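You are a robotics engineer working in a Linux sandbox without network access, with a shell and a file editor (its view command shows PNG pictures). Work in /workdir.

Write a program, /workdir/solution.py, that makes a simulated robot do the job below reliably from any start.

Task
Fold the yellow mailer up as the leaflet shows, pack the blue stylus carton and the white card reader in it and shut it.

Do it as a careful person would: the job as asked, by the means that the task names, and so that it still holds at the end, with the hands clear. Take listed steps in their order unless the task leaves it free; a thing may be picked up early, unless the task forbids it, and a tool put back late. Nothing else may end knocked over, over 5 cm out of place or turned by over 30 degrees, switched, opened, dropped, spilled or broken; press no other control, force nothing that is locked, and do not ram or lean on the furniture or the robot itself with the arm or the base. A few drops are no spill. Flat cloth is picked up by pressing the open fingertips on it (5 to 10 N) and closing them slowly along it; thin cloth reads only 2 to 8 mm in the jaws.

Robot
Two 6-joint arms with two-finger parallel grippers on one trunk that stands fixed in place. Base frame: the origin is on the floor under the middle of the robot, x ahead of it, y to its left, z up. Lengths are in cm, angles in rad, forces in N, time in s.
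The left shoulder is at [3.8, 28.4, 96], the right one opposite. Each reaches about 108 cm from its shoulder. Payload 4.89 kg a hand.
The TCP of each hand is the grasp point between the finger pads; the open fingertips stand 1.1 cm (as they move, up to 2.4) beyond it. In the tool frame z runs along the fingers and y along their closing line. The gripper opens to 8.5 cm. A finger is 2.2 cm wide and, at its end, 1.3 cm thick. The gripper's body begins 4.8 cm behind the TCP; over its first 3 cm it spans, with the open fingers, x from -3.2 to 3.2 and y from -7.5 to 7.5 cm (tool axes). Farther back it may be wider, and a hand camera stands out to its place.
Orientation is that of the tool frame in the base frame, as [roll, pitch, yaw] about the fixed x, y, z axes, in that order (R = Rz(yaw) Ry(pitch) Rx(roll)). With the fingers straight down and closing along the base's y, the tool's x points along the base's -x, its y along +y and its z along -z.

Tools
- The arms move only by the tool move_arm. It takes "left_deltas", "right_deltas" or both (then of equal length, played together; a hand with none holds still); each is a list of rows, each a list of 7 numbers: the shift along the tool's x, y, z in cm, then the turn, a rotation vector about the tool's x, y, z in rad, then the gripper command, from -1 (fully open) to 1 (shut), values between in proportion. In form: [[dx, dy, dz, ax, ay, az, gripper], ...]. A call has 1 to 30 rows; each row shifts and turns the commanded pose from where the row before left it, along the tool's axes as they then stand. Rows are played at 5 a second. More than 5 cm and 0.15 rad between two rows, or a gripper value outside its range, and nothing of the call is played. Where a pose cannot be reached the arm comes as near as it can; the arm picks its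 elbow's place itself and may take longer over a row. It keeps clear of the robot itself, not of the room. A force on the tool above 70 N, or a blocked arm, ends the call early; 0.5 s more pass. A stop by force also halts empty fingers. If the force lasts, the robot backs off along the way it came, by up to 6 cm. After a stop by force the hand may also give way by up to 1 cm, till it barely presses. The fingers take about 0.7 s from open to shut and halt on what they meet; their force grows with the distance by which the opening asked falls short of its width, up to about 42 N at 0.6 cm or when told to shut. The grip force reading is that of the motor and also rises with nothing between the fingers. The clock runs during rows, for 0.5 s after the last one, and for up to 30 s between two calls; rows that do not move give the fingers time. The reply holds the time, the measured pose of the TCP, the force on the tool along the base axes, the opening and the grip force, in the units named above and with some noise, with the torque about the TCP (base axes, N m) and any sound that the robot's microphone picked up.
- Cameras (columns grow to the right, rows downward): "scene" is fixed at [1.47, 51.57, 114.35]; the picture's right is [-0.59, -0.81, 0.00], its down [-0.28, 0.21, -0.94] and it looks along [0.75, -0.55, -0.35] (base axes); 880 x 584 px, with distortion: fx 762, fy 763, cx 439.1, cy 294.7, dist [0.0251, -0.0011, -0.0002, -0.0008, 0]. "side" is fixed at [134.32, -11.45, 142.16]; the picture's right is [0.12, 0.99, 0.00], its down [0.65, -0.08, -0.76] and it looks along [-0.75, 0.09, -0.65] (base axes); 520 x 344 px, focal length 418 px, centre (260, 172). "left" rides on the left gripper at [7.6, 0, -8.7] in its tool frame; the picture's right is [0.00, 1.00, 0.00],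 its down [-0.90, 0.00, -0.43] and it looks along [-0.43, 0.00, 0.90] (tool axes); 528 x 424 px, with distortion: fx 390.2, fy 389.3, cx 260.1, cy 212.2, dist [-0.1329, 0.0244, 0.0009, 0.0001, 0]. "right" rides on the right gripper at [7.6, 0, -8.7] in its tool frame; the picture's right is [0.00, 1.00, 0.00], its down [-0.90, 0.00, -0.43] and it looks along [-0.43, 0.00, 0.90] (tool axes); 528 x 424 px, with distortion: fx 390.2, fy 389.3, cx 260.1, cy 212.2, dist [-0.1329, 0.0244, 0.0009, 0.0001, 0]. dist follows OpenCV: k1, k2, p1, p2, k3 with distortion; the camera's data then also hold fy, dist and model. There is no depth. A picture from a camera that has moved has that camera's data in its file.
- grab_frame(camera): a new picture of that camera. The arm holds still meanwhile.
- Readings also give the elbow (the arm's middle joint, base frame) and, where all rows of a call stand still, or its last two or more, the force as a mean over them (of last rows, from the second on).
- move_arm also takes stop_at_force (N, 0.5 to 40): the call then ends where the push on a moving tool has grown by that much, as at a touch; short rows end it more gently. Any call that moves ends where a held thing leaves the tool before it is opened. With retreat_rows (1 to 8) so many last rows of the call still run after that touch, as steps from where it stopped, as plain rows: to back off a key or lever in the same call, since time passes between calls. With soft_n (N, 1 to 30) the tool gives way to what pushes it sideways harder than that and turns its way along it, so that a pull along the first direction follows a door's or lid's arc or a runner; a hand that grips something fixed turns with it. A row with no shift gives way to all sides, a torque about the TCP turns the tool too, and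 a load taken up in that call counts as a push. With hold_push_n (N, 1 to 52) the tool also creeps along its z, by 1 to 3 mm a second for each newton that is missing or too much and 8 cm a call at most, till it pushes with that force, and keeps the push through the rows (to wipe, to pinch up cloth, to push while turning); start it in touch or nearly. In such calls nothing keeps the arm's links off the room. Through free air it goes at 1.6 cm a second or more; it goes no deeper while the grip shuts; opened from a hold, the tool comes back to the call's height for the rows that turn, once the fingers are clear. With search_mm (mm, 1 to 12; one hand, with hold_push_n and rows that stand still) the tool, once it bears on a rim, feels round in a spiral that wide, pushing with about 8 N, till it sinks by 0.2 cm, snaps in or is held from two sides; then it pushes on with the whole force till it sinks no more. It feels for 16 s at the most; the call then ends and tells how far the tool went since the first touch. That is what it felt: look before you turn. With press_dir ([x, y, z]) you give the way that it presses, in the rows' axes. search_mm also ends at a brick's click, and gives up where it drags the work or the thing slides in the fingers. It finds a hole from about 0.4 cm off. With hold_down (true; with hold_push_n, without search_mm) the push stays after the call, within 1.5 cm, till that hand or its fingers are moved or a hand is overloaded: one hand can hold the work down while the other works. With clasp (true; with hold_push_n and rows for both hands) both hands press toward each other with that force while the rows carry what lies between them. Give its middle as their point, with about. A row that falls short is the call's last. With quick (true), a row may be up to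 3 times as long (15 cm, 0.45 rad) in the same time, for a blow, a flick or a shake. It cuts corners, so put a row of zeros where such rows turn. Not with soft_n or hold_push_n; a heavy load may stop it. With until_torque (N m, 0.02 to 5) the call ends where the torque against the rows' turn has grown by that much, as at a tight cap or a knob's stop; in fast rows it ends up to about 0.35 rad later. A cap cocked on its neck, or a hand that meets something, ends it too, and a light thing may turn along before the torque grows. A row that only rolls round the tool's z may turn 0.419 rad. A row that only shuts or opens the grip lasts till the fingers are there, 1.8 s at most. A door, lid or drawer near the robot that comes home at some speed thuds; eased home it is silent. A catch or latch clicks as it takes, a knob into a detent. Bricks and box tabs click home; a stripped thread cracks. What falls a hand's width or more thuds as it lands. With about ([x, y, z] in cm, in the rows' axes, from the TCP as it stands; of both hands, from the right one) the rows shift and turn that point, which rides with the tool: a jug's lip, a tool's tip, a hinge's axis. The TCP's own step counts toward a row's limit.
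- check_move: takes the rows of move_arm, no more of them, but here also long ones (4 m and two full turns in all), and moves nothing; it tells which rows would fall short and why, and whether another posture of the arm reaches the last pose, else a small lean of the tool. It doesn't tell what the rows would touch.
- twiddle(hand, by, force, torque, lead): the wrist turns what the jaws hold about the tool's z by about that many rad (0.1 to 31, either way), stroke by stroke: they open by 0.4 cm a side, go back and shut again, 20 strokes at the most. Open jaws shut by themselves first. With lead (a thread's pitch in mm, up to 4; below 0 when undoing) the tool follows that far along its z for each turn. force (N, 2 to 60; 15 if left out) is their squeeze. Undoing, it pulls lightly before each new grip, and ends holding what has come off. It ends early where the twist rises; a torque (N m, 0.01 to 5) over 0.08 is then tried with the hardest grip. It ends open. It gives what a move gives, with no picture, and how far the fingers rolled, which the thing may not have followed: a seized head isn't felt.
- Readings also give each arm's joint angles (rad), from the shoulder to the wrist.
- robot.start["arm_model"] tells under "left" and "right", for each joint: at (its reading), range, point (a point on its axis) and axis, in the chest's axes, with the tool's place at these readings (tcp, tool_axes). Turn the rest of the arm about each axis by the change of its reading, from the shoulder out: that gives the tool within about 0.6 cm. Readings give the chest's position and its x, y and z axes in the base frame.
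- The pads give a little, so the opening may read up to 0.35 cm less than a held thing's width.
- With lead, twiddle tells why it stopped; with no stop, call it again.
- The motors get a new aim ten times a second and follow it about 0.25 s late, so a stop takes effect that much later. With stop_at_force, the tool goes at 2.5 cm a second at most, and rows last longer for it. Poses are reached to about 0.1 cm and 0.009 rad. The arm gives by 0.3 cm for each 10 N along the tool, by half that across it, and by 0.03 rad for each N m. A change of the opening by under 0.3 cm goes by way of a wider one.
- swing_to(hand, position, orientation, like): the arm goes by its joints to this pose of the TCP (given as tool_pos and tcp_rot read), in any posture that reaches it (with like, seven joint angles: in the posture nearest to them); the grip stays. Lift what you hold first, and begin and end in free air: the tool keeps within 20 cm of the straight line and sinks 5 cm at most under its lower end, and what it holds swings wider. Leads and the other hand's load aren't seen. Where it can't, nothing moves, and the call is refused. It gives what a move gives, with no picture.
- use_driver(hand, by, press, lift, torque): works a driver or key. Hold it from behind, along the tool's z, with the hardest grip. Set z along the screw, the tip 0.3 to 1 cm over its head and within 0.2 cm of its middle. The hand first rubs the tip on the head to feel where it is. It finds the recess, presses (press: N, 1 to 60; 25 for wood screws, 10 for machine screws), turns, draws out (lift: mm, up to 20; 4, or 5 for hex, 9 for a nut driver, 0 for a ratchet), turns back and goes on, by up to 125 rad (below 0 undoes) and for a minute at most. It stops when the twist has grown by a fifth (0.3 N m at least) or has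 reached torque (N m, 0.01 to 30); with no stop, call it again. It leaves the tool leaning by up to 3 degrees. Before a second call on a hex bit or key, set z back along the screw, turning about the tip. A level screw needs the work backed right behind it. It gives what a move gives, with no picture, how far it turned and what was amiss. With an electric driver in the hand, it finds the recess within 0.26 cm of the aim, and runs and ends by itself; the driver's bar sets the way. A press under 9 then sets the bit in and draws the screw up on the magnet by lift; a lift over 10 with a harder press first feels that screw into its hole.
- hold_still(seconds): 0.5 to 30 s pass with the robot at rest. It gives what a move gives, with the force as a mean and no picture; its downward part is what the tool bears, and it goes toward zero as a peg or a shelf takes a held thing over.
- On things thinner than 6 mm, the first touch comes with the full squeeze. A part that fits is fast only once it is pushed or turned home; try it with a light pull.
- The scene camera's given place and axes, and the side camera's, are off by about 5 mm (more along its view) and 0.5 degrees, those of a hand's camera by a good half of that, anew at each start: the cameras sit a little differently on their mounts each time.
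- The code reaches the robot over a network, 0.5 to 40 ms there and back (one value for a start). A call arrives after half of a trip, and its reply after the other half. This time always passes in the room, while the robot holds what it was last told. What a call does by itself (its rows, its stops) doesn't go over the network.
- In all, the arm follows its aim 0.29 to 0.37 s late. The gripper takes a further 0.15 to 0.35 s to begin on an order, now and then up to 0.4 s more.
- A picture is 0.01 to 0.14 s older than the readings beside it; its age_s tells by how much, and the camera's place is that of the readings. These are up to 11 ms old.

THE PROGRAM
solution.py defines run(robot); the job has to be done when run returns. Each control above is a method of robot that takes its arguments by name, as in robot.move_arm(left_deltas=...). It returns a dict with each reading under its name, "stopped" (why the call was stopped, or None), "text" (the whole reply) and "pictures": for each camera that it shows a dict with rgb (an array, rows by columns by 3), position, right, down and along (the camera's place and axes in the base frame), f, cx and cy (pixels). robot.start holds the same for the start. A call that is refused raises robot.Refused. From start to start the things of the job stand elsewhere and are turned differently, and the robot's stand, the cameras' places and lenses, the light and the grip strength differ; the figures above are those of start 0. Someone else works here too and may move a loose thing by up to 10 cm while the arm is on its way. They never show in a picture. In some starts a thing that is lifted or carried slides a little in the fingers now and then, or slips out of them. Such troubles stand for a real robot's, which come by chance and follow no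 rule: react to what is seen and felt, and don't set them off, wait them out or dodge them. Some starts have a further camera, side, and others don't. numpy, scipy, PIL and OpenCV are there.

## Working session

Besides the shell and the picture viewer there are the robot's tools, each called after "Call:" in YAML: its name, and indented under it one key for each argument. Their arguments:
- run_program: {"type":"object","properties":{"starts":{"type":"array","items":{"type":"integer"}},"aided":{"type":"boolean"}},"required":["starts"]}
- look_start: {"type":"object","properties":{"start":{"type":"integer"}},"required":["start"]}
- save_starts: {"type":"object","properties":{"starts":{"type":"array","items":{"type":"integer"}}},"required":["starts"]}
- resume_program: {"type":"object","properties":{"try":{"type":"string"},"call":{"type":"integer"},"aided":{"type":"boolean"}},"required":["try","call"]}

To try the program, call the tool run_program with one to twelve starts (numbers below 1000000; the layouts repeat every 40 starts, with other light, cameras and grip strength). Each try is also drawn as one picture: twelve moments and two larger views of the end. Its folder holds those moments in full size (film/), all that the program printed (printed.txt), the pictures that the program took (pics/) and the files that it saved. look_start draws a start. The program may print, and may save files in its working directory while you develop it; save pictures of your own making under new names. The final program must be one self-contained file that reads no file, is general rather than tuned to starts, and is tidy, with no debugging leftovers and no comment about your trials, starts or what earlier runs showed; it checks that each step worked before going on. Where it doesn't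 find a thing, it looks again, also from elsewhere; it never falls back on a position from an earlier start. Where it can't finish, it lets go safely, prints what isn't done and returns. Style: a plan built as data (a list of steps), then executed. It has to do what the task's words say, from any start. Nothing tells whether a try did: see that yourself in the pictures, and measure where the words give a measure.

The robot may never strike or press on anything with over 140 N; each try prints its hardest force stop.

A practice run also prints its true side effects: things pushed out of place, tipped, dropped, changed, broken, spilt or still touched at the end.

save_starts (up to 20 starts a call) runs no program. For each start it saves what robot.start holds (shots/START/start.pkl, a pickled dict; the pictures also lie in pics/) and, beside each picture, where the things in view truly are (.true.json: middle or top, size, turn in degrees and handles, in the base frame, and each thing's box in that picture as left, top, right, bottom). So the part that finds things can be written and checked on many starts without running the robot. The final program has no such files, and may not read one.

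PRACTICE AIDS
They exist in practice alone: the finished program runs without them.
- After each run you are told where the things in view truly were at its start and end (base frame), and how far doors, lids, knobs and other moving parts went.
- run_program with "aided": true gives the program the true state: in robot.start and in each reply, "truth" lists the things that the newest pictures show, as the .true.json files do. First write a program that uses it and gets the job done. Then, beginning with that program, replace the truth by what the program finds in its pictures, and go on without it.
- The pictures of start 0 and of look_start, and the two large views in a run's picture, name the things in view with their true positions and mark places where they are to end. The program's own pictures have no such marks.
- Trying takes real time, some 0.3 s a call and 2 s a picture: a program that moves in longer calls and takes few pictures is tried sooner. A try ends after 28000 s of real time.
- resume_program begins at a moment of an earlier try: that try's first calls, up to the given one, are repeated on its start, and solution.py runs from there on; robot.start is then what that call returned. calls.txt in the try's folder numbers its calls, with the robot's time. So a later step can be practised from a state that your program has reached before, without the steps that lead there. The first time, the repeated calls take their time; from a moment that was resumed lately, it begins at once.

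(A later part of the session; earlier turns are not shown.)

```bash
cd /workdir && cat src/a_geom.py src/b_rig.py
```

```text
"""Fold a roll-end mailer, pack a stylus carton and a card reader in it, and shut it.

The mailer's frame: u across it (to its right), v from the front wall toward the lid, z up
from the table. Lengths are in cm, and angles in degrees unless they go to the robot.
"""
import copy
import functools
import heapq
import itertools
import re
from collections import namedtuple

import cv2
import numpy as np
from scipy.spatial import cKDTree
from scipy.spatial.transform import Rotation

X, Y, Z = np.eye(3)
LEFT, RIGHT = -1, 1
NAME = {LEFT: "left", RIGHT: "right"}


class Failed(Exception):
    """A step cannot be brought to a good end."""


# ---------------------------------------------------------------- geometry

def vec(*values):
    return np.array(values, float)


def norm(v):
    return float(np.linalg.norm(v))


def unit(v):
    return np.asarray(v, float) / norm(v)


def sin(degrees):
    return np.sin(np.radians(degrees))


def cos(degrees):
    return np.cos(np.radians(degrees))


def wrap(degrees, period=360):
    return (degrees + period / 2) % period - period / 2


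def span(start, end, step):
    """Evenly spaced values from start to end, at most step apart."""
    return np.linspace(start, end, max(2, int(np.ceil(abs(end - start) / step)) + 1))


def ramp(x, xs, ys):
    return float(np.interp(x, xs, ys))


def turn(axis, degrees):
    x, y, z = axis
    cross = np.array([[0, -z, y], [z, 0, -x], [-y, x, 0]])
    return np.eye(3) + sin(degrees) * cross + (1 - cos(degrees)) * cross @ cross


def rotvec(matrix):
    return Rotation.from_matrix(matrix).as_rotvec()


def filled(outline):
    """Points about a centimetre apart all over a polygon."""
    outline = np.array(outline, np.float32)
    (left, low), (right, high) = outline.min(axis=0), outline.max(axis=0)
    return np.array([(u, v) for u in span(left, right, 1) for v in span(low, high, 1)
                     if cv2.pointPolygonTest(outline, (float(u), float(v)), True) > -0.3])


# ---------------------------------------------------------------- the gripper

OPEN = 8.5
PAD_WIDTH, PAD_THICK = 2.2, 0.75
UPRIGHT = np.column_stack([-Y, -X, -Z])
CAMERA_PLACE, CAMERA_AXIS = vec(7.6, 0, -8.7), vec(-0.43, 0, 0.90)
Pose = namedtuple("Pose", "p R width")


def tip_reach(width):
    """How far the fingertips stand beyond the TCP at this opening."""
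    return 1.13 + 0.93 * (np.sqrt(5.7 ** 2 - (width / 2 - 0.5) ** 2) - 4.293)


def lean(out=0.0, back=0.0, twist=0.0, side=RIGHT):
    """A tool orientation in the mailer's frame.

    With all at zero the fingers point down and close along u, with the camera to the front.
    The wrist leans out to the given side and back toward the lid; a twist of 90 brings the
    camera round to that side.
    """
    tilt = Rotation.from_rotvec([-back, side * out, 0], degrees=True).as_matrix()
    return tilt @ turn(Z, side * twist) @ UPRIGHT


def tips_at(point, R, width=0.0):
    """The pose with the middle between the fingertips at point."""
    return Pose(np.asarray(point, float) - R[:, 2] * tip_reach(width), R, width)


def tip_extent(R, normal):
    """How far the shut fingertips stand out from their middle, against normal."""
    x, y, z = R.T @ normal
    return abs(x) * PAD_WIDTH / 2 + max(abs(y) * PAD_THICK, abs(y) * 1.3 + z * 0.7)


def tips_on(point, normal, R):
    """The pose in which the shut fingertips just touch a plane at point."""
    return tips_at(point + normal * tip_extent(R, normal), R)


def viewing(point, R, distance):
    """The pose in which the hand's camera looks at point, with the fingers out of its way."""
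    return Pose(point - R @ (distance * CAMERA_AXIS + CAMERA_PLACE), R, OPEN)


def shifted(pose, by):
    return pose._replace(p=pose.p + by)


def opened(pose, width):
    return pose._replace(width=width)


def drawn_back(pose, by):
    return shifted(pose, -by * pose.R[:, 2])


# ---------------------------------------------------------------- the mailer

CARD = 0.28
Panel = namedtuple("Panel", "parent pivot out length outline")


def mirrored(half):
    return half + [(-u, v) for u, v in reversed(half)]


def blank_panels():
    """Each panel as it lies flat: a point of its crease, the way out from there, its outline."""
    notch = [(1.2 * cos(a), -10.85 + 1.2 * sin(a)) for a in (70, 35, 0)]
    round_end = [(5.0 + 2.2 * cos(a), 23.9 + 2.2 * sin(a)) for a in (0, 22, 45, 68, 90)]
    panels = {
        "base": Panel(None, (0, 0), (0, 1), 0, mirrored([(8.83, -5.15), (8.83, 5.15)])),
        "front": Panel("base", (0, -5.15), (0, -1), 5.7,
                       mirrored(notch + [(8.5, -10.85), (8.5, -5.15)])),
        "back": Panel("base", (0, 5.15), (0, 1), 5.8, mirrored([(8.5, 5.15), (8.5, 10.95)])),
        "lid": Panel("back", (0, 10.95), (0, 1), 9.97, mirrored([(7.72, 10.95), (7.72, 20.92)])),
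        "tuck": Panel("lid", (0, 20.92), (0, 1), 5.18, mirrored([(7.2, 20.92)] + round_end)),
    }
    ear = [(8.5, 5.42), (12.85, 5.42), (13.15, 5.72), (13.15, 9.1), (10.8, 10.55), (8.5, 10.7)]
    sides = {
        "front ear": ("front", (8.5, -5.15), 4.65, [(u, -v) for u, v in reversed(ear)]),
        "back ear": ("back", (8.5, 5.15), 4.65, ear),
        "outer": ("base", (8.83, 0), 5.8, [(8.83, -5.2), (14.63, -5.2), (14.63, 5.2), (8.83, 5.2)]),
        "top": ("outer", (14.63, 0), 0.69,
                [(14.63, -4.85), (15.32, -4.85), (15.32, 4.85), (14.63, 4.85)]),
        "inner": ("top", (15.32, 0), 5.48,
                  [(15.32, -4.85), (20.8, -4.5), (20.8, 4.5), (15.32, 4.85)]),
        "wing": ("lid", (7.72, 10.95), 4.78,
                 [(7.72, 11.25), (8.9, 11.6), (10.1, 12.45), (11.3, 13.75), (12.5, 15.5),
                  (12.5, 18.6), (7.72, 20.25)]),
    }
    for side in NAME:
        for name, (parent, (u0, v0), length, outline) in sides.items():
            parent = parent if parent in ("base", "front", "back", "lid") else (parent, side)
            outline = [(side * u, v) for u, v in outline][::side]
            panels[name, side] = Panel(parent, (side * u0, v0), (side, 0), length, outline)
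    return panels


PANELS = blank_panels()
CREASES = list(PANELS)[1:]
PANEL_POINTS = {name: filled(panel.outline) for name, panel in PANELS.items()}


@functools.lru_cache(maxsize=512)
def folding(name, angle):
    """The turn and the shift of a panel about its own crease."""
    panel = PANELS[name]
    pivot = vec(*panel.pivot, CARD / 2)
    fold = turn((panel.out[1], -panel.out[0], 0), angle)
    return fold, pivot - fold @ pivot


class Mailer:
    """Where the mailer lies and how far each crease is folded."""

    def __init__(self, origin, yaw, folds=None):
        self.origin, self.yaw = np.array(origin, float), float(yaw)
        self.R = turn(Z, self.yaw)
        self.folds = dict.fromkeys(CREASES, 0.0) | (folds or {})
        self.placings = {"base": (np.eye(3), np.zeros(3))}

    def refolded(self, folds):
        return Mailer(self.origin, self.yaw, self.folds | folds)

    def to_base(self, pose):
        return Pose(self.origin + self.R @ pose.p, self.R @ pose.R, pose.width)

    def to_own(self, pose):
        return Pose(self.R.T @ (pose.p - self.origin), self.R.T @ pose.R, pose.width)

    def moved(self, dx, dy, dyaw):
        return Mailer(self.origin + (dx, dy, 0), self.yaw + dyaw, self.folds)

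    def placing(self, name):
        """The turn and the shift that take a panel from where it lies flat to where it is."""
        if name not in self.placings:
            R, t = self.placing(PANELS[name].parent)
            fold, shift = folding(name, self.folds[name])
            self.placings[name] = R @ fold, t + R @ shift
        return self.placings[name]

    def spot(self, name, radius, along=0.0):
        """A point on a panel's outer face, radius from its crease, and the normal there."""
        panel = PANELS[name]
        out = vec(*panel.out, 0)
        R, t = self.placing(name)
        flat = vec(*panel.pivot, 0) + radius * out + along * np.abs(out[[1, 0, 2]])
        return R @ flat + t, -R[:, 2]

    def edge(self, name, along):
        """A point of a panel's free edge and the way out along the panel."""
        point = self.spot(name, PANELS[name].length, along)[0]
        return point, unit(point - self.spot(name, 0, along)[0])

    def footprint(self):
        """Points all over the ground under the mailer, in the base frame."""
        points = []
        for name in PANELS:
            R, t = self.placing(name)
            points.append(PANEL_POINTS[name] @ R[:, :2].T + t)
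        return (self.origin + np.vstack(points) @ self.R.T)[:, :2]


# ---------------------------------------------------------------- the things to pack

Item = namedtuple("Item", "name size")
Place = namedtuple("Place", "middle yaw")
CARTON = Item("stylus carton", (13.0, 3.2, 1.7))
READER = Item("card reader", (6.6, 4.2, 1.6))
ITEMS = (CARTON, READER)


def footprint(item, place):
    length, width, _ = item.size
    points = filled(mirrored([(length / 2, -width / 2), (length / 2, width / 2)]))
    return place.middle[:2] + points @ turn(Z, place.yaw)[:2, :2].T


# ---------------------------------------------------------------- moving the arms

FAST, BRISK, SLOW, CREEP = 4.5, 1.5, 0.7, 0.2  # cm a row
ROWS_A_CALL = 30


def between(a, b, share):
    """The pose part of the way from a to b, with the fingertips on a straight line."""
    R = a.R @ Rotation.from_rotvec(share * rotvec(a.R.T @ b.R)).as_matrix()
    tip = (1 - share) * (a.p + 2 * a.R[:, 2]) + share * (b.p + 2 * b.R[:, 2])
    return Pose(tip - 2 * R[:, 2], R, (1 - share) * a.width + share * b.width)


class Rig:
    """Both arms, driven by poses in the base frame."""

    def __init__(self, robot):
        self.robot = robot
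        self.reading = robot.start
        self.aim = {side: self.pose(side) for side in NAME}
        self.clicks = 0  # how many the microphone has picked up
        self.taken_at = None  # while the right hand carries a thing, the pose in which it took it

    def pose(self, side):
        name = NAME[side]
        R = Rotation.from_euler("xyz", self.reading[name + "_tcp_rot"]).as_matrix()
        return Pose(vec(*self.reading[name + "_tool_pos"]), R, self.reading[name + "_width"])

    def force(self, side):
        return vec(*self.reading[NAME[side] + "_ft_force"])

    def adopt(self, side):
        """Takes the measured pose of a hand that nothing loads as its commanded pose."""
        self.aim[side] = opened(self.pose(side), self.aim[side].width)

    def row_to(self, side, pose):
        aim = self.aim[side]
        self.aim[side] = pose
        grip = float(np.clip(1 - 2 * pose.width / OPEN, -1, 1))
        return [*(aim.R.T @ (pose.p - aim.p)).tolist(), *rotvec(aim.R.T @ pose.R).tolist(), grip]

    def subdivide(self, paths, speed):
        """Cuts the hands' paths into steps that are short enough for a row."""
        swing = min(0.14, 0.04 + 0.05 * speed)
        at, steps = dict(self.aim), []
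        for goals in zip(*paths.values()):
            goals = dict(zip(paths, goals))
            rows = max(max(norm(goal.p - at[side].p) / speed,
                           norm(rotvec(at[side].R.T @ goal.R)) / swing)
                       for side, goal in goals.items())
            count = max(1, int(np.ceil(rows)))
            steps += [{side: between(at[side], goals[side], (i + 1) / count) for side in paths}
                      for i in range(count)]
            at |= goals
        return steps

    def play(self, paths, speed, **options):
        """Moves along lists of poses, one for each hand; gives why it stopped, or None.

        A stop only because card has left the fingers does not end the move.
        """
        steps, slips = self.subdivide(paths, speed), 0
        while steps:
            now, steps = steps[:ROWS_A_CALL], steps[ROWS_A_CALL:]
            rows = {NAME[side] + "_deltas": [self.row_to(side, step[side]) for step in now]
                    for side in paths}
            self.reading = self.robot.move_arm(**rows, **options)
            self.clicks += bool(re.search("heard.*click", self.reading["text"]))
            stopped = self.reading["stopped"]
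            if not stopped:
                continue
            row = re.search(r"stopped in row (\d+)", self.reading["text"])
            steps = now[int(np.clip(int(row[1]) if row else 1, 1, len(now))) - 1:] + steps
            for side in paths:
                self.aim[side] = opened(self.pose(side), steps[0][side].width)
            slips += 1
            if "left the tool" not in stopped or slips > 4 or self.taken_at:
                return stopped
            steps = self.subdivide({side: [step[side] for step in steps] for side in paths}, speed)
        return None

    def travel(self, paths, speed=FAST):
        """Moves through free air and comes to rest at the end of the paths."""
        for _ in range(2):
            stopped = self.play({side: path + path[-1:] * 2 for side, path in paths.items()}, speed)
            if stopped:
                raise Failed(stopped)
            for side in paths:
                self.adopt(side)
            if all(norm(self.aim[side].p - path[-1].p) < 0.6 for side, path in paths.items()):
                return
            paths = {side: path[-1:] for side, path in paths.items()}
        raise Failed("a hand cannot get to its goal")

    def feel(self, paths, force, speed=SLOW):
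        """Moves until a hand meets this force; tells whether one did."""
        return self.play(paths, speed, stop_at_force=force) is not None

    def push_down(self, side, force, width=None, rows=4, **options):
        """Builds up a downward push where the hand stands."""
        aim = self.aim[side] if width is None else opened(self.aim[side], width)
        self.play({side: [aim] * rows}, CREEP, hold_push_n=force,
                  press_dir=(aim.R.T @ -Z).tolist(), **options)

    def picture(self, side):
        return self.robot.grab_frame(camera=NAME[side])["pictures"][NAME[side]]
```

```bash
cd /workdir && cat src/c_eyes.py
```

```text
# ---------------------------------------------------------------- pictures

def sampled(image, pixels, outside=0.0):
    """The image's values at a table of pixel positions."""
    return cv2.remap(image, np.ascontiguousarray(pixels, np.float32), None, cv2.INTER_LINEAR,
                     borderMode=cv2.BORDER_CONSTANT, borderValue=outside)


def hand_balls(pose, whole):
    """Balls, as middle and radius, that enclose a hand's fingers or the whole hand."""
    balls = [((x, sign * (pose.width / 2 + out), tip_reach(pose.width) - back), radius + 0.4 * whole)
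             for sign in (-1, 1) for x in (-0.7, 0.1, 0.8)
             for out, back, radius in ((0.45, 0.4, 0.8), (0.7, 1.2, 0.95), (0.7, 2.2, 1.0),
                                       (0.8, 3.2, 1.1), (1.0, 4.4, 1.6))]
    if whole:
        balls += [((0, sign * (pose.width / 4 + 2.8), -5), 2.8) for sign in (-1, 1)]
        balls += [((0, 0, z), 4.8) for z in range(-9, -34, -4)]
        balls += [((8, 0, -10), 3.2), ((-5.5, 0, -11), 3.0)]
    return [(pose.p + pose.R @ middle, radius) for middle, radius in balls]


class View:
    """A hand camera's picture, with the colour measures that tell the things apart."""

    def __init__(self, picture, side, hands):
        self.side = side
        self.eye = vec(*picture["position"])
        axes = np.column_stack([picture[name] for name in ("right", "down", "along")])
        self.axes = Rotation.from_matrix(axes).as_matrix()
        self.focal = vec(picture["f"], picture.get("fy", picture["f"]))
        self.centre = vec(picture["cx"], picture["cy"])
        self.distortion = vec(*picture.get("dist", np.zeros(5)))
        red, green, blue = cv2.split(cv2.GaussianBlur(np.float32(picture["rgb"]), (0, 0), 0.7))
        self.free = self.clear_of(hands, red.shape)
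        self.card = green - 1.3 * blue
        self.yellow = np.clip(((green - blue) / (green + blue + 8) - 0.40) / 0.08, -1, 1)
        self.yellow[self.free == 0] = 0
        self.blue = np.clip((blue - red) / (blue + red + 8), -0.3, 0.3)
        self.white = np.log(blue + 8)

    def clear_of(self, hands, shape):
        """Marks the pixels in which no hand is in the way."""
        pixels = np.float32(np.dstack(np.meshgrid(*(np.arange(1.5, n, 4) for n in shape[::-1]))))
        rays = self.rays(pixels.reshape(-1, 2))
        free = np.ones(len(rays), bool)
        for side, pose in hands.items():
            for middle, radius in hand_balls(pose, side != self.side):
                way = middle - self.eye
                free &= rays @ way < np.sqrt(max(0, way @ way - radius ** 2))
        return cv2.resize(np.float32(free.reshape(pixels.shape[:2])), shape[::-1])

    def remounted(self, error):
        """The same picture from a camera shifted and turned by error, in its own axes."""
        view = copy.copy(self)
        view.eye = self.eye + self.axes @ error[:3]
        view.axes = self.axes @ Rotation.from_rotvec(error[3:], degrees=True).as_matrix()
        return view

    def rays(self, pixels):
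        flat = cv2.undistortPoints(((pixels - self.centre) / self.focal)[:, None], np.eye(3),
                                   self.distortion)[:, 0]
        rays = np.column_stack([flat, np.ones(len(flat))]) @ self.axes.T
        return rays / np.linalg.norm(rays, axis=1, keepdims=True)

    def project(self, points):
        own = (points - self.eye) @ self.axes
        x, y = np.moveaxis(np.clip(own[..., :2] / np.maximum(own[..., 2:], 0.1), -1.2, 1.2), -1, 0)
        k1, k2, p1, p2, k3 = self.distortion
        r = x * x + y * y
        scale = 1 + r * (k1 + r * (k2 + r * k3))
        return self.centre + self.focal * np.stack([x * scale + 2 * p1 * x * y + p2 * (r + 2 * x * x),
                                                    y * scale + 2 * p2 * x * y + p1 * (r + 2 * y * y)], -1)

    def from_above(self, image, middle, yaw, radius, grain):
        """The level square around middle, drawn with its rows along yaw; NaN where unseen."""
        steps = np.arange(-round(radius / grain), round(radius / grain) + 1) * grain
        along, across, _ = turn(Z, yaw).T
        points = middle + steps[None, :, None] * along + steps[:, None, None] * across
        pixels = self.project(points)
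        return points, np.where(sampled(self.free, pixels) > 0.99, sampled(image, pixels), np.nan)


# ---------------------------------------------------------------- matching the mailer

class Outlines:
    """Points along the outlines of all panels, as they lie flat."""
    GRAIN = 0.1

    def __init__(self):
        rows = []
        self.labels = np.full((640, 640), -1, np.int32)
        for index, panel in enumerate(PANELS.values()):
            corners = np.array(panel.outline)
            cv2.fillPoly(self.labels, [np.int32(np.round(corners / self.GRAIN)) + 320], index)
            for start, end in zip(corners, np.roll(corners, -1, axis=0)):
                count = int(np.ceil(norm(end - start) / 0.8))
                rows += [(index, *(start + (i + 0.5) * (end - start) / count), *(end - start) / count)
                         for i in range(count)]
        rows = np.array(rows)
        self.panel = rows[:, 0].astype(int)
        self.points = np.column_stack([rows[:, 1:3], np.full(len(rows), CARD / 2)])
        self.steps = np.column_stack([rows[:, 3:5], np.zeros(len(rows))])
        self.outward = np.cross(self.steps, Z) / np.linalg.norm(self.steps, axis=1, keepdims=True)
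        neighbour = self.label_at(self.points + 0.12 * self.outward)
        self.crease = np.where(neighbour < 0, -1, np.maximum(neighbour, self.panel) - 1)
        self.splits = np.flatnonzero(np.diff(self.panel)) + 1

    def label_at(self, points):
        cells = np.clip(np.round(points[..., :2] / self.GRAIN) + 320, 0, 639).astype(int)
        return self.labels[cells[..., 1], cells[..., 0]]


OUTLINES = Outlines()


class Shape:
    """The outline points of a mailer in the base frame."""

    def __init__(self, mailer):
        turns, shifts = (np.array(part) for part in zip(*map(mailer.placing, PANELS)))
        self.turns, self.shifts = mailer.R @ turns, mailer.origin + shifts @ mailer.R.T
        self.normals = self.turns[OUTLINES.panel, :, 2]
        self.bends = np.array([mailer.folds[name] for name in CREASES])[OUTLINES.crease]
        self.points = self.turned(OUTLINES.points) + self.shifts[OUTLINES.panel]

    def turned(self, vectors):
        return np.einsum("nij,nj->ni", self.turns[OUTLINES.panel], vectors)

    def on_faces(self, faces):
        return self.points + faces[:, None] * CARD / 2 * self.normals

    def cover(self, view):
        """The pixels that the mailer covers in a view."""
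        corners = np.int32(view.project(self.points - self.turned(OUTLINES.steps) / 2) * 8)
        mask = np.zeros(view.yellow.shape, np.uint8)
        for polygon in np.split(corners, OUTLINES.splits):
            cv2.fillPoly(mask, [polygon], 1, shift=3)
        return mask

    def card_along(self, eye, points):
        """For the sight line to each point, how far along it other card comes first."""
        eyes = np.einsum("pji,pj->pi", self.turns, eye - self.shifts)[:, None]
        ways = (points - eye) @ self.turns
        share = (CARD / 2 - eyes[..., 2]) / (ways[..., 2] + 1e-9)
        panels = np.arange(len(PANELS))[:, None]
        hits = (OUTLINES.label_at(eyes + share[..., None] * ways) == panels) & (panels != OUTLINES.panel)
        return np.where(hits, share, np.inf).min(axis=0)


class Edges:
    """The edges of a mailer that should show in a view, and what the picture has there."""

    def __init__(self, shape, view):
        sight = view.eye - shape.points
        self.view, self.faces = view, np.sign(np.sum(sight * shape.normals, axis=1))
        outward = shape.turned(OUTLINES.outward)
        hidden = shape.card_along(view.eye, shape.points - 0.15 * outward) < 0.998
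        backed = shape.card_along(view.eye, shape.points + 0.3 * outward) < np.inf
        points = shape.on_faces(self.faces)
        pixels = view.project(points)
        free = sampled(view.free, pixels[:, None])[:, 0] > 0.99
        sharp = (OUTLINES.crease < 0) | ((self.faces < 0) & (shape.bends > 40))
        self.shown = shown = np.flatnonzero(free & ~hidden & (sharp | ~backed))
        self.pixels = pixels[shown]
        along = view.project((points + shape.turned(OUTLINES.steps))[shown]) - self.pixels
        self.lengths = np.linalg.norm(along, axis=1) + 1e-6
        self.across = along[:, ::-1] * (-1, 1) * (self.faces[shown] / self.lengths)[:, None]
        self.backed = backed[shown]
        rims = view.project(shape.on_faces(-self.faces)[shown]) - self.pixels
        self.rims = np.maximum(0, np.sum(rims * self.across, axis=1))

    def weights(self):
        """The length that each point stands for; edges that fall together count once."""
        pairs = cKDTree(self.pixels).query_pairs(8, output_type="ndarray").T
        gaps, across = self.pixels[pairs[0]] - self.pixels[pairs[1]], self.across[pairs]
        beside = np.sum(gaps * across[0], axis=1)
        along = np.linalg.norm(gaps - beside[:, None] * across[0], axis=1)
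        shared = (np.maximum(0, 1 - along / 7) * (np.abs(beside) < 3.5)
                  * (np.abs(np.sum(across[0] * across[1], axis=1)) > 0.9))
        crowd = self.lengths + np.bincount(pairs.ravel(), (shared * self.lengths[pairs[::-1]]).ravel(),
                                           len(self.lengths))
        return self.lengths * np.minimum(1, np.maximum(7, self.lengths) / crowd)

    def falls(self, offsets):
        """How steeply the card's colour falls off at these offsets beside each edge."""
        pixels = self.pixels[:, None] + offsets[..., None] * self.across[:, None]
        profiles = sampled(self.view.card, pixels, np.nan)
        level = np.maximum(profiles.max(axis=1, keepdims=True), 0) + 15
        return np.nan_to_num((profiles[:, :-2] - profiles[:, 2:]) / (2 * level))

    def strengths(self, reach):
        """How clear an edge there is, up to reach pixels aside; 1 is a good one.

        Before other card an edge is fainter, and the colour may rise again beyond its dark rim.
        """
        if not len(self.shown):
            return np.zeros((0, 2 * reach + 1))
        offsets = np.arange(-reach - 1, reach + 2)[None]
        fall, rise = self.falls(offsets), -self.falls(offsets + self.rims[:, None])
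        return np.where(self.backed[:, None], np.maximum(fall, rise) / 0.085, fall / 0.15)

    def support(self, slack=1):
        return np.clip(self.strengths(slack).max(axis=1), 0, 1)

    def misses(self, reach):
        """How far beside each edge the picture has one, and how sure that is."""
        strengths = self.strengths(reach + 1)
        nearness = 1 - 0.5 * np.linspace(-1, 1, 2 * reach + 1) ** 2
        best = 1 + np.argmax(strengths[:, 1:-1] * nearness, axis=1)
        before, peak, after = (strengths[np.arange(len(best)), best + k] for k in (-1, 0, 1))
        fine = np.clip(0.5 * (after - before) / np.maximum(2 * peak - before - after, 1e-6), -1, 1)
        return best - reach - 1 + fine, np.clip(peak - 0.35, 0, 1) * self.weights() / np.where(self.backed, 10, 6)


def overlap(views, shape):
    """Yellow pixels that the mailer covers, less the others that it covers."""
    return sum(float(np.vdot(view.yellow, np.float32(shape.cover(view)))) for view in views)


def likeness(views, mailer):
    shape = Shape(mailer)
    edges = [Edges(shape, view) for view in views]
    return overlap(views, shape) / 4 + sum(e.weights() @ (e.support() - 0.45) for e in edges)


def agreement(views, mailer, slack=1):
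    """The share of the mailer's edges that the pictures bear out."""
    edges = [Edges(Shape(mailer), view) for view in views]
    return sum(e.lengths @ e.support(slack) for e in edges) / max(300, sum(e.lengths.sum() for e in edges))


def adjust(scene, spreads, reaches):
    """Least squares on the edges, for values near zero that scene turns into mailer and views."""
    values = np.zeros(len(spreads))
    for reach in reaches:
        mailer, views = scene(values)
        edges = [Edges(Shape(mailer), view) for view in views]
        misses, weights = (np.concatenate(part) for part in zip(*(e.misses(reach) for e in edges)))
        slopes = []
        for nudge in np.diag(0.01 * spreads):
            mailer, views = scene(values + nudge)
            shape = Shape(mailer)
            slopes.append(np.concatenate([
                100 * np.sum((view.project(shape.on_faces(e.faces)[e.shown]) - e.pixels) * e.across, axis=1)
                for e, view in zip(edges, views)]))
        slopes, step = np.array(slopes), np.zeros(len(spreads))
        for _ in range(5):
            weighted = slopes * weights / (1 + ((misses - step @ slopes) / (0.3 * reach)) ** 2)
            step = np.linalg.solve(weighted @ slopes.T + np.eye(len(spreads)),
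                                   weighted @ misses - values / spreads)
        values = values + step * spreads
    return values


def polished(views, mailer, loose):
    """Fine fit of the mailer's place and creases; those not named as loose hardly give."""
    names = [name for name in CREASES if name in loose or abs(mailer.folds[name]) > 5]

    def scene(values):
        folds = {name: mailer.folds[name] + value for name, value in zip(names, values[3:])}
        return mailer.moved(*values[:3]).refolded(folds), views

    spreads = vec(1, 1, 3, *(6 if name in loose else 0.5 * len(views) for name in names))
    return scene(adjust(scene, spreads, (6, 4, 3, 2)))[0]


def rescanned(views, mailer, before, expected, margin):
    """Finds the angles of the creases that were worked on: all together, then one by one."""
    def merit(option):
        surprise = sum(min(25, abs(option.folds[name] - before[name]), abs(option.folds[name] - angle))
                       for name, angle in expected.items())
        return likeness(views, option) - 0.4 * len(views) * surprise

    def best(*choices):
        return max([mailer] + [mailer.refolded(folds) for folds in choices], key=merit)

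    mailer = best(*({name: before[name] + share * (angle - before[name]) for name, angle in expected.items()}
                    for share in np.linspace(0.2, 1, 5)))
    for name in (name for name in CREASES if name in expected):
        low, high = sorted((before[name], expected[name]))
        mailer = best(*({name: angle} for angle in span(low - 20, high + margin, 4)))
        mailer = best(*({name: mailer.folds[name] + by} for by in (-2, -1, 1, 2)))
    return mailer


def located(views, mailer, swings):
    """Searches the views for a mailer that is folded like this one and turned by about one of swings."""
    def climb(guess, stride):
        score = overlap(views, Shape(guess))
        for move in itertools.islice(itertools.cycle(np.diag(stride * vec(1, 1, 4))), 12):
            for option in (guess.moved(*move), guess.moved(*-move)):
                if (gain := overlap(views, Shape(option)) - score) > 0:
                    guess, score = option, score + gain
                    break
        return score, guess

    spots = []
    for view in views:
        _, _, stats, middles = cv2.connectedComponentsWithStats(np.uint8(view.yellow > 0.1))
        if len(stats) > 1:
            largest = 1 + np.argmax(stats[1:, cv2.CC_STAT_AREA])
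            ray = view.rays(middles[[largest]])[0]
            height = Shape(mailer).points[:, 2].mean()
            spots.append((stats[largest, cv2.CC_STAT_AREA], view.eye + ray * (height - view.eye[2]) / ray[2]))
    guesses = [mailer]
    for yaw in swings if spots else ():
        turned = mailer.moved(0, 0, yaw)
        shift = max(spots, key=lambda spot: spot[0])[1] - Shape(turned).points.mean(axis=0)
        guesses.append(turned.moved(*shift[:2], 0))
    for stride, keep in ((2.5, 4), (1, 2), (0.35, 1)):
        ranked = sorted((climb(guess, stride) for guess in guesses), key=lambda pair: -pair[0])
        guesses = [guess for _, guess in ranked[:keep]]
    return guesses[0]


# ---------------------------------------------------------------- the table and the things

def table_corner(views, inside):
    """The table's corner that points to the robot: where two edges to the darker floor meet."""
    grain, run, total = 0.5, 50, 0
    for view in views:
        points, light = view.from_above(view.white, inside, -45, 50, grain)
        for axis in (0, 1):
            rise = np.nan_to_num(np.clip(np.roll(light, -2, axis) - np.roll(light, 2, axis), -0.5, 0.5))
            total = total + np.roll(cv2.blur(rise, (run, 1) if axis == 0 else (1, run)), -run // 2, 1 - axis)
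    near = total[:len(total) // 2 - 6, :len(total) // 2 - 6]
    return points[np.unravel_index(np.argmax(near), near.shape)][:2] if near.max() > 0.4 else None


def best_rectangle(view, item, around, radius, yaws, grain):
    """The place where a rectangle of the thing's size stands out most on all four sides."""
    image, depth = (view.blue, item.size[2]) if item == CARTON else (view.white, 0.2)
    strip, found = round(0.6 / grain) | 1, []
    for yaw in yaws:
        points, picture = view.from_above(image, around - depth / 2 * Z, yaw, radius + 8, grain)
        unseen, picture = np.float32(np.isnan(picture)), np.nan_to_num(picture)
        sight = np.abs((around - view.eye) @ turn(Z, yaw))
        sizes = (item.size[:2] + depth * sight[:2] / sight[2]) / grain
        sides = []
        for axis, (size, other) in enumerate((sizes[::-1], sizes)):
            window = (int(0.9 * other) | 1, strip)[::1 - 2 * axis]
            mean = np.where(cv2.blur(unseen, window) > 1e-3, np.nan, cv2.blur(picture, window))
            inner, outer = round((size - strip) / 2), round((size + strip) / 2)
            sides += [np.roll(mean, sign * inner, axis) - np.roll(mean, sign * outer, axis) for sign in (-1, 1)]
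        sides = np.clip(np.nan_to_num(sides), 0, 1)
        score = np.sqrt(np.sqrt(sides.prod(axis=0)))
        score[np.linalg.norm(points[..., :2] - around[:2], axis=2) > radius] = 0
        at = np.unravel_index(np.argmax(score), score.shape)
        found.append((score[at], Place(points[at] + depth / 2 * Z, yaw)))
    return max(found, key=lambda pair: pair[0])


def spotted(views, item, around, radius):
    """Where a thing lies within radius of around, or None."""
    found = []
    for view in views:
        _, rough = best_rectangle(view, item, around, radius, range(0, 180, 6), 0.2 + radius / 400)
        found.append(best_rectangle(view, item, rough.middle, 0.8, rough.yaw + np.arange(-5, 6), 0.06))
    score, place = max(found, key=lambda pair: pair[0])
    return place if score > 0.22 else None


def carton_offset(view, hand, depth):
    """How far toward the camera the held carton's middle is; its bottom is depth beyond the TCP."""
    xs, ys = np.meshgrid(span(2.5, 11, 0.05), span(-1.2, 1.2, 0.2))
    points = hand.p + np.dstack([xs, ys, np.full_like(xs, depth)]) @ hand.R.T
    blue = sampled(view.blue, view.project(points)).mean(axis=0)
    fall = blue[:-6] - blue[6:]
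    return xs[0, np.argmax(fall) + 3] - CARTON.size[0] / 2 if fall.max() > 0.2 else None


class Eyes:
    """Takes pictures with the hand cameras and keeps track of how these sit on their mounts."""

    def __init__(self, rig):
        self.rig = rig
        self.errors = {side: np.zeros(6) for side in NAME}
        self.calibrated = False

    def view(self, side):
        picture = self.rig.picture(side)
        return View(picture, side, {hand: self.rig.pose(hand) for hand in NAME}).remounted(self.errors[side])

    def find_blank(self, views, guess):
        """The flat blank, with the height at which it lies, or None."""
        mailer = located(views, guess, range(0, 360, 30))

        def scene(values):
            return Mailer(mailer.origin + values[:3], mailer.yaw + values[3]), views

        mailer = scene(adjust(scene, vec(2, 2, 3, 4), (12, 8, 6, 4, 3)))[0]
        return mailer if agreement(views, mailer, 4) > 0.65 else None

    def calibrate(self, views, mailer):
        """Fits the errors of both mounts, and the blank's place, to views from all round."""
        def scene(values):
            errors = dict(zip(NAME, values[3:].reshape(2, 6)))
            return mailer.moved(*values[:3]), [view.remounted(errors[view.side]) for view in views]

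        values = adjust(scene, vec(1, 1, 2, *[0.15] * 12), (12, 8, 5, 3, 2))
        mailer, views = scene(values)
        if agreement(views, mailer) < 0.75:
            raise Failed("the views of the blank do not agree")
        for side, error in zip(NAME, values[3:].reshape(2, 6)):
            self.errors[side] = self.errors[side] + error
        self.calibrated = True
        return mailer

    def refit(self, views, mailer, expected):
        """The mailer as the views show it; expected holds the angles that were worked toward."""
        def settled(guess, loose=expected, margin=20):
            for _ in range(2 * bool(loose)):
                guess = polished(views, rescanned(views, guess, mailer.folds, loose, margin), expected)
            return polished(views, guess, expected)

        def best(*options):
            return max(options, key=lambda option: likeness(views, option))

        fit, slack = settled(mailer), 1 if self.calibrated else 4
        if agreement(views, fit, slack) < 0.74:
            guesses = [mailer] + [mailer.refolded(expected)] * bool(expected)
            swings = (-15, 0, 15) if self.calibrated else range(0, 360, 30)
            fit = best(fit, *(settled(located(views, guess, swings)) for guess in guesses))
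        if self.calibrated and len(views) > 1 and agreement(views, fit) < 0.84:
            fit = best(fit, settled(fit, mailer.folds | expected, 60))
        return fit if agreement(views, fit, slack) > 0.55 else None
```

```bash
cd /workdir && cat dev/fake.py && cat dev/ed.py dev/trace.py dev/x1base.py dev/who.py dev/watch.py src/dev_truth.py && ls runs | tail -5 && ls shots | wc -l
```

```text
"""offline smoke test: kinematic robot, scripted folds; reports reach and clearance of free moves"""
import sys,inspect,pickle; sys.path[:0]=['/workdir/src','/workdir/dev']
import clear as C
from lay import truth
for f in('a_geom.py','b_rig.py','d_job.py'): exec(compile(open('/workdir/src/'+f).read(),f,'exec'))
S=int(sys.argv[1]); CORNER=vec(*map(float,sys.argv[2:4])); VERB=len(sys.argv)>4
T=truth(S); t=T['yellow mailer']
class W:
    m=Mailer([*t['centre'][:2],74],t['yaw']); places={i:Place(vec(*T[n]['centre'][:2],74+i.size[2]),T[n]['yaw']) for i,n in((CARTON,'blue stylus carton'),(READER,'white card reader'))}
def stack(): return {f.function:f.frame.f_locals for f in inspect.stack(0)}
GAPS={}
class Fake:
    Refused=KeyError
    def __init__(s):
        s.start=pickle.load(open(f'/workdir/shots/{S}/start.pkl','rb')); s.P={k:Pose(vec(*s.start[NAME[k]+'_tool_pos']),Rotation.from_euler('xyz',s.start[NAME[k]+'_tcp_rot']).as_matrix(),8.5) for k in NAME}
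        s.K={k:C.Kin(s.start['arm_model'][NAME[k]]) for k in NAME}; s.q={k:s.K[k].at.copy() for k in NAME}; s.t=0; s.calls=0; s.said=set()
    def say(s,key,*a):
        if key not in s.said: s.said.add(key); print('     ',*key,*a)
    def move_arm(s,**kw):
        st=stack(); fn=[f for f in st if hasattr(Job,f) and f not in('travel','stroke','ease','look','rest')][:1]+[f for f in('rest','ease','stroke') if f in st][:1]; fn='/'.join(fn); s.calls+=1; stopped=None
        ln=[f.lineno for f in inspect.stack(0) if f.function==fn.split('/')[0]][:1]
        rows={k:kw[NAME[k]+'_deltas'] for k in NAME if NAME[k]+'_deltas' in kw}; n=len(next(iter(rows.values()))); assert 1<=n<=30
        cl=C.cloud(W.m) if VERB else None
        for i in range(n):
            d=0
            for k in rows:
                r=np.array(rows[k][i]); assert norm(r[:3])<=5 and norm(r[3:6])<=.15,(fn,r); p=s.P[k]; d=max(d,norm(r[:3]))
                s.P[k]=p=Pose(p.p+p.R@r[:3],p.R@Rotation.from_rotvec(r[3:6]).as_matrix(),(1-r[6])*4.25)
                q,ok=s.K[k].ik(p.p,p.R,s.q[k]); s.q[k]=q if ok and q[2]>.05 else s.q[k]
                if not ok or np.any(q<s.K[k].rng[:,0]) or np.any(q>s.K[k].rng[:,1]): s.say((fn,k,'REACH'),ok,q,p.p)
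                for what,g in (C.room_gaps(C.arm_points(s.K[k],q),CORNER)|{'stretch':81.7-norm(np.subtract(*s.K[k].fk(q)[2][[3,1]])-unit(s.K[k].fk(q)[3][1])*(np.subtract(*s.K[k].fk(q)[2][[3,1]])@s.K[k].fk(q)[3][1]))}).items():
                    key=(fn.split('/')[0],*ln,NAME[k],what)
                    if g<4: GAPS[key]=min(g,GAPS.get(key,9))
                if VERB and 'travel' in st and i%2 and d>1e-3:
                    v=C.vs_mailer(W.m.to_own(p),W.m,cl)[0]
                    if v[0]<-.05: s.say((fn,*ln,k,'hits',C.nm(v[2])),v[1],round(v[0],1))
            if VERB and i%2 and norm(s.P[1].p-s.P[-1].p)<30:
                v=C.vs_hand(s.P[1],s.P[-1])
                if v[0]<1.5: s.say((fn,*ln,'hands'),v)
            s.t+=max(.2,d/2.5 if 'stop_at_force' in kw else 0)
            if 'stop_at_force' in kw and any(f in st for f in('slide','calibrate','drag')) and 'ease' not in st:
                top=75.95 if 'centre_carton' in st else 75.65 if 'drag' in st else 74.28
                if min(s.P[k].p[2]-2.41 for k in rows)<top: stopped='force'; break
        s.t+=.5
        rep={'stopped':stopped,'text':'heard: click' if 'lock' in st else ''}
        for k in NAME:
            w=s.P[k].width
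            if k==RIGHT and ('grasp' in st or 'pick_up' in st or 'bring_over' in st): w=max(w,3.1 if 'pack_carton' in st else 6.5)
            rep|={NAME[k]+'_tool_pos':s.P[k].p,NAME[k]+'_tcp_rot':Rotation.from_matrix(s.P[k].R).as_euler('xyz'),NAME[k]+'_width':w,NAME[k]+'_ft_force':[0,0,0]}
        return rep
def after(name,effect):
    f=getattr(Job,name)
    def g(s,*a): r=f(s,*a); effect(s,*a); return r
    setattr(Job,name,g)
def F(d): W.m=W.m.refolded(d)
def slid(s,poses): W.m=poses[9]; print('   slid',W.m.origin,W.m.yaw)
after('slide',slid)
after('overfold',lambda s,side,*a:F({'front':86,('front ear',1):-30,('front ear',-1):-30} if side==RIGHT else {'back':84,('back ear',1):-10,('back ear',-1):-10}))
after('set_upright',lambda s,n:F({'front':87,'back':85})); after('turn_ear',lambda s,n:F({n:82,n[0].split()[0]:73})); after('roll',lambda s,side:F(dict(zip(side_wall(side),(90,88,92)))))
after('fold_tuck',lambda s,side:F({'tuck':70})); after('fold_wing',lambda s,side:F({('wing',side):87})); after('shut',lambda s,side:F({'lid':90,'back':90,'tuck':90}))
class Eyes:
    def __init__(s,rig): s.calibrated=False; s.n=0; s.rig=rig
    def view(s,side): s.n+=1
    def find_blank(s,v,g): return W.m
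    def calibrate(s,v,m): s.calibrated=True; return W.m
    def refit(s,v,m,expected):
        st=stack(); F(expected)
        if 'carry_out' in st and len([f for f in st if hasattr(Job,f)])==1: print(st['carry_out']['step'].title,f't={s.rig.robot.t:.0f} calls={s.rig.robot.calls} pics={s.n}')
        return W.m
def table_corner(*a): return CORNER
def carton_offset(*a): return 0.2
def spotted(v,item,around,radius):
    st=stack()
    if 'inspect' in st: W.places[item]=Place(W.m.origin+W.m.R@vec(0 if 'nudged' in W.__dict__ or 'centred' in W.__dict__ else .8,2.5 if item==READER else -2 if 'nudged' in W.__dict__ else -.8,2),W.m.yaw)
    elif 'draw_aside' in st: W.places[item]=st['draw_aside']['self'].places[item]; print('   ',item.name,W.places[item].middle)
    return W.places[item]
after('nudge_carton',lambda s:setattr(W,'nudged',1)); after('centre_carton',lambda s:setattr(W,'centred',1))
after('draw_aside',lambda s,item,*a:W.places.update({item:s.places[item]}))
run(Fake())

print('GAPS','; '.join(f'{" ".join(map(str,k))} {v:.1f}' for k,v in GAPS.items()))
def rep(s,a,b):
    assert s.count(a)>=1,a
    return s.replace(a,b)
def cut(s,a,b,new):
    i=s.index(a); j=s.index(b,i); return s[:i]+new+s[j:]
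def rd(n): return open(f'/workdir/src/{n}.py').read()
def wr(n,s): open(f'/workdir/src/{n}.py','w').write(s)


# ---- DEV: trace chosen actions call by call; wait at the end
def _trace(names):
    on=[]; plain=Rig.play
    def play(s,paths,speed,**o):
        r=plain(s,paths,speed,**o)
        if on and speed<4 and 'yellow mailer' in s.robot.T:
            job=on[-1]; k=list(paths)[0]
            s.robot.show(f"  {NAME[k][0]} F{np.round(job.mailer.R.T@s.force(k))}"+(' STOP' if r else ''))
        return r
    Rig.play=play
    def wrap_(n):
        f=getattr(Job,n)
        def g(job,*a):
            on.append(job)
            try: return f(job,*a)
            finally: on.pop()
        setattr(Job,n,g)
    for n in names: wrap_(n)
_run2=_run
def _run(robot):
    _run2(robot)
    if 'yellow mailer' in robot.T:
        for _ in range(2): robot.hold_still(seconds=30)
        robot.show('after 60 s')
_trace(['shut','press_lid','centre_carton'])
_MODE=[]
_run3=_run
def _run(robot):
    c=robot.T['yellow mailer']['centre'][:2]; _MODE.append(min(_WHO,key=lambda k:norm(np.subtract(_WHO[k],c)))); print('mode',_MODE); _run3(robot)
_off=carton_offset
def carton_offset(*a):
    o=_off(*a); return None if o is None else o+.8*(_MODE[0]=='offset')
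_lock=Job.lock
def _lock2(s,side):
    if _MODE[0]!='nolock' or side in _MODE: return _lock(s,side)
    _MODE.append(side); s.stroke(side,[opened(s.aim(side),3)]*3); s.travel(side,shifted(s.aim(side),vec(0,-2,8)),speed=BRISK)
Job.lock=_lock2
_co=carry_out
def carry_out(job,step):
    if _MODE[0]=='slide' and step.title.startswith(('pack the stylus','roll the left')):
        job.bench=job.bench.moved(*((-2,-5,0) if 'roll' in step.title else (2,5,0))); job.lay_square(); job.rig.robot.show('slid')
    _co(job,step)
import sys; sys.path[:0]=['/workdir/dev','/workdir/src']
from lay import truth
print('_WHO=',{a.split(':')[1]:truth(int(a.split(':')[0])%40)['yellow mailer']['centre'][:2] for a in sys.argv[1:]})


# ---- DEV: compare the eyes with the truth
def _watch():
    import time
    S={}
    v0,r0,c0,f0,sp0,co0,off0=Eyes.view,Eyes.refit,Eyes.calibrate,Eyes.find_blank,spotted,carry_out,carton_offset
    KEY={CARTON:'blue stylus carton',READER:'white card reader'}
    def view(s,side):
        v=v0(s,side); spy=S['spy']=s.rig.robot
        v.rec=dict(n=spy.n,side=side,hands=[[*s.rig.pose(k).p,*s.rig.pose(k).R.ravel(),s.rig.pose(k).width] for k in NAME]); spy.log('view',[v.rec]); return v
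    def cmp(s,views,m,tag,force=False):
        spy=s.rig.robot
        if 'yellow mailer' not in spy.T: return
        if m is None: print('   LOST',tag,spy.n); return
        t=spy.mailer(); d=t.R.T@(m.origin-t.origin); a=agreement(views,m,1 if s.calibrated else 4)
        bad=[f"{nm(n)}{m.folds[n]:.0f}/{t.folds[n]:.0f}" for n in CREASES if abs(m.folds[n]-t.folds[n])>(25 if n[0] in('top','inner') and t.folds[n]>60 else 5) and abs(m.folds[n]-t.folds[n]-S.get(n,0))>3 and not S.update({n:m.folds[n]-t.folds[n]})]
        lim=.22 if s.calibrated else 1.0
        if force or bad or a<.8 or abs(d[:2]).max()>lim or abs(wrap(m.yaw-t.yaw))>1.3: print(f"   eye#{spy.n} {tag} a{a:.2f} d({d[0]:.2f},{d[1]:.2f},{d[2]:.2f},{wrap(m.yaw-t.yaw):.1f})",*bad)
    def refit(s,views,mailer,expected):
        m=r0(s,views,mailer,expected); spy=s.rig.robot
        spy.log('refit',[v.rec for v in views],mailer,expected,expected=dict(expected),errors=dict(s.errors))
        if 'yellow mailer' in spy.T: spy.show('')
        cmp(s,views,m,str(len(views))); return m
    def calibrate(s,views,mailer):
        s.rig.robot.log('calibrate',[v.rec for v in views],mailer); m=c0(s,views,mailer); cmp(s,[v.remounted(s.errors[v.side]) for v in views],m,'cal'); return m
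    def find_blank(s,views,guess):
        m=f0(s,views,guess); s.rig.robot.log('survey',[v.rec for v in views]); cmp(s,views,m,'survey'); return m
    def spotted_(views,item,around,radius):
        p=sp0(views,item,around,radius); spy=S['spy']; spy.log('find',[v.rec for v in views],None,(),item,around=around,radius=radius); t=spy.T.get(KEY[item])
        if t:
            c=vec(*t['centre'][:2],t['foot_top_z'][1]); was=S.get(item)
            if was is None or norm(c-was)>.5: S[item]=c; print('   ',item.name[:6],c,t['yaw'],*(('tilt',t['tilt']) if t['tilt'] else ()),*(('own',spy.mailer().R.T@(c-spy.mailer().origin)) if radius==6 else ()))
            if p is None:
                if len(views)==1: print('   not seen',item.name,spy.n,radius)
            elif norm(p.middle-c)>(1.5 if radius>6 else .35): print('   item err',item.name,spy.n,p.middle-c)
        return p
    def off(view,hand,depth):
        o=off0(view,hand,depth); t=S['spy'].T.get(KEY[CARTON])
        if t: print('    offset',o and round(o,2),'true',hand.R.T@(vec(*t['centre'])-hand.p),t['tilt'])
        return o
    def carry(job,step):
        co0(job,step)
        if step is PLAN[0]: print('corner',job.corner)
    Eyes.view,Eyes.refit,Eyes.calibrate,Eyes.find_blank=view,refit,calibrate,find_blank
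    globals().update(spotted=spotted_,carry_out=carry,carton_offset=off)
_watch()


import pickle
np.set_printoptions(precision=2,suppress=True,linewidth=170)
TN={'front wall':'front','back wall':'back','lid':'lid','tuck flap':'tuck'}
for _s in NAME:
    for _a,_b in(('front ear',)*2,('back ear',)*2,('outer wall','outer'),('wall top','top'),('inner wall','inner'),('lid wing','wing')): TN[NAME[_s]+' '+_a]=(_b,_s)
def nm(n): return n if isinstance(n,str) else ''.join(w[0] if ' ' in n[0] else w for w in n[0].split())+'LR'[n[1]>0]
def true_mailer(T,old=None):
    t=T['yellow mailer']
    m=Mailer([*t['centre'][:2],74.0],t['yaw'],(old.folds if old else {})|{v:T[k]['now'] for k,v in TN.items() if k in T})
    return m
class Spy:
    def __init__(s,robot):
        s.r=robot; s.start=robot.start; s.Refused=robot.Refused; s.T={}; s.fresh=set(); s.n=0; s.last={}; s.at=(0,)*5; s.L=[]; s.t=0; s.said=''; s.take(robot.start)
    def take(s,rep):
        if rep.get('truth'):
            s.fresh=set()
            for t in rep['truth']:
                if not t['name'].startswith(('yellow mailer','blue stylus','white card','leaflet')): continue
                k=t['name'].replace('yellow mailer ',''); s.T[k]=t; s.fresh.add(k)
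        s.t=rep.get('t',s.t)
        for l in rep.get('text','').split('\n'):
            if l and not l.startswith(('left_','right_','t:','chest','truth','taken')) and 'joints allow' not in l and 'as much as was asked' not in l and 'left the tool' not in l and l!=s.said: s.said=l if 'so far' in l else s.said; print('   !',s.n,l.replace('out of reach, approached as far as the arm can','OOR')[:170])
        return rep
    def __getattr__(s,k):
        f=getattr(s.r,k)
        def g(**kw):
            s.n+=1; return s.take(f(**kw))
        return g
    def again(s,job): s.r.start=job.rig.reading; return s.r
    def mailer(s,old=None): return true_mailer(s.T,old)
    def log(s,kind,views,mailer=None,working=(),item=None,**kw):
        s.L.append(dict(kind=kind,views=views,before=mailer and (list(mailer.origin),mailer.yaw,dict(mailer.folds)),working=tuple(working),item=item and item.name,T=dict(s.T),fresh=set(s.fresh),n=s.n,t=s.t,**kw))
        pickle.dump(s.L,open('log.pkl','wb'))
    def show(s,tag=''):
        t=s.T['yellow mailer']; here=(*t['centre'],t['yaw'],t['tilt']); moved=max(np.abs(np.subtract(here,s.at))/(.25,.25,.15,1.5,1.5))>1
        if moved: s.at=here
        txt=' '.join(f"{nm(v)}={s.T[k]['now']:.0f}" for k,v in TN.items() if k in s.T and abs(s.T[k]['now']-s.last.get(k,0))>1.5 and not s.last.update({k:s.T[k]['now']}))
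        if txt or moved or tag: print(f'#{s.n} t{s.t:.0f}',tag,txt,*(('@',*here) if moved else ()))
_run=run
def run(robot): _run(Spy(robot))
041_start44
041_start45
042_start44
042_start45
042_start46
40
```

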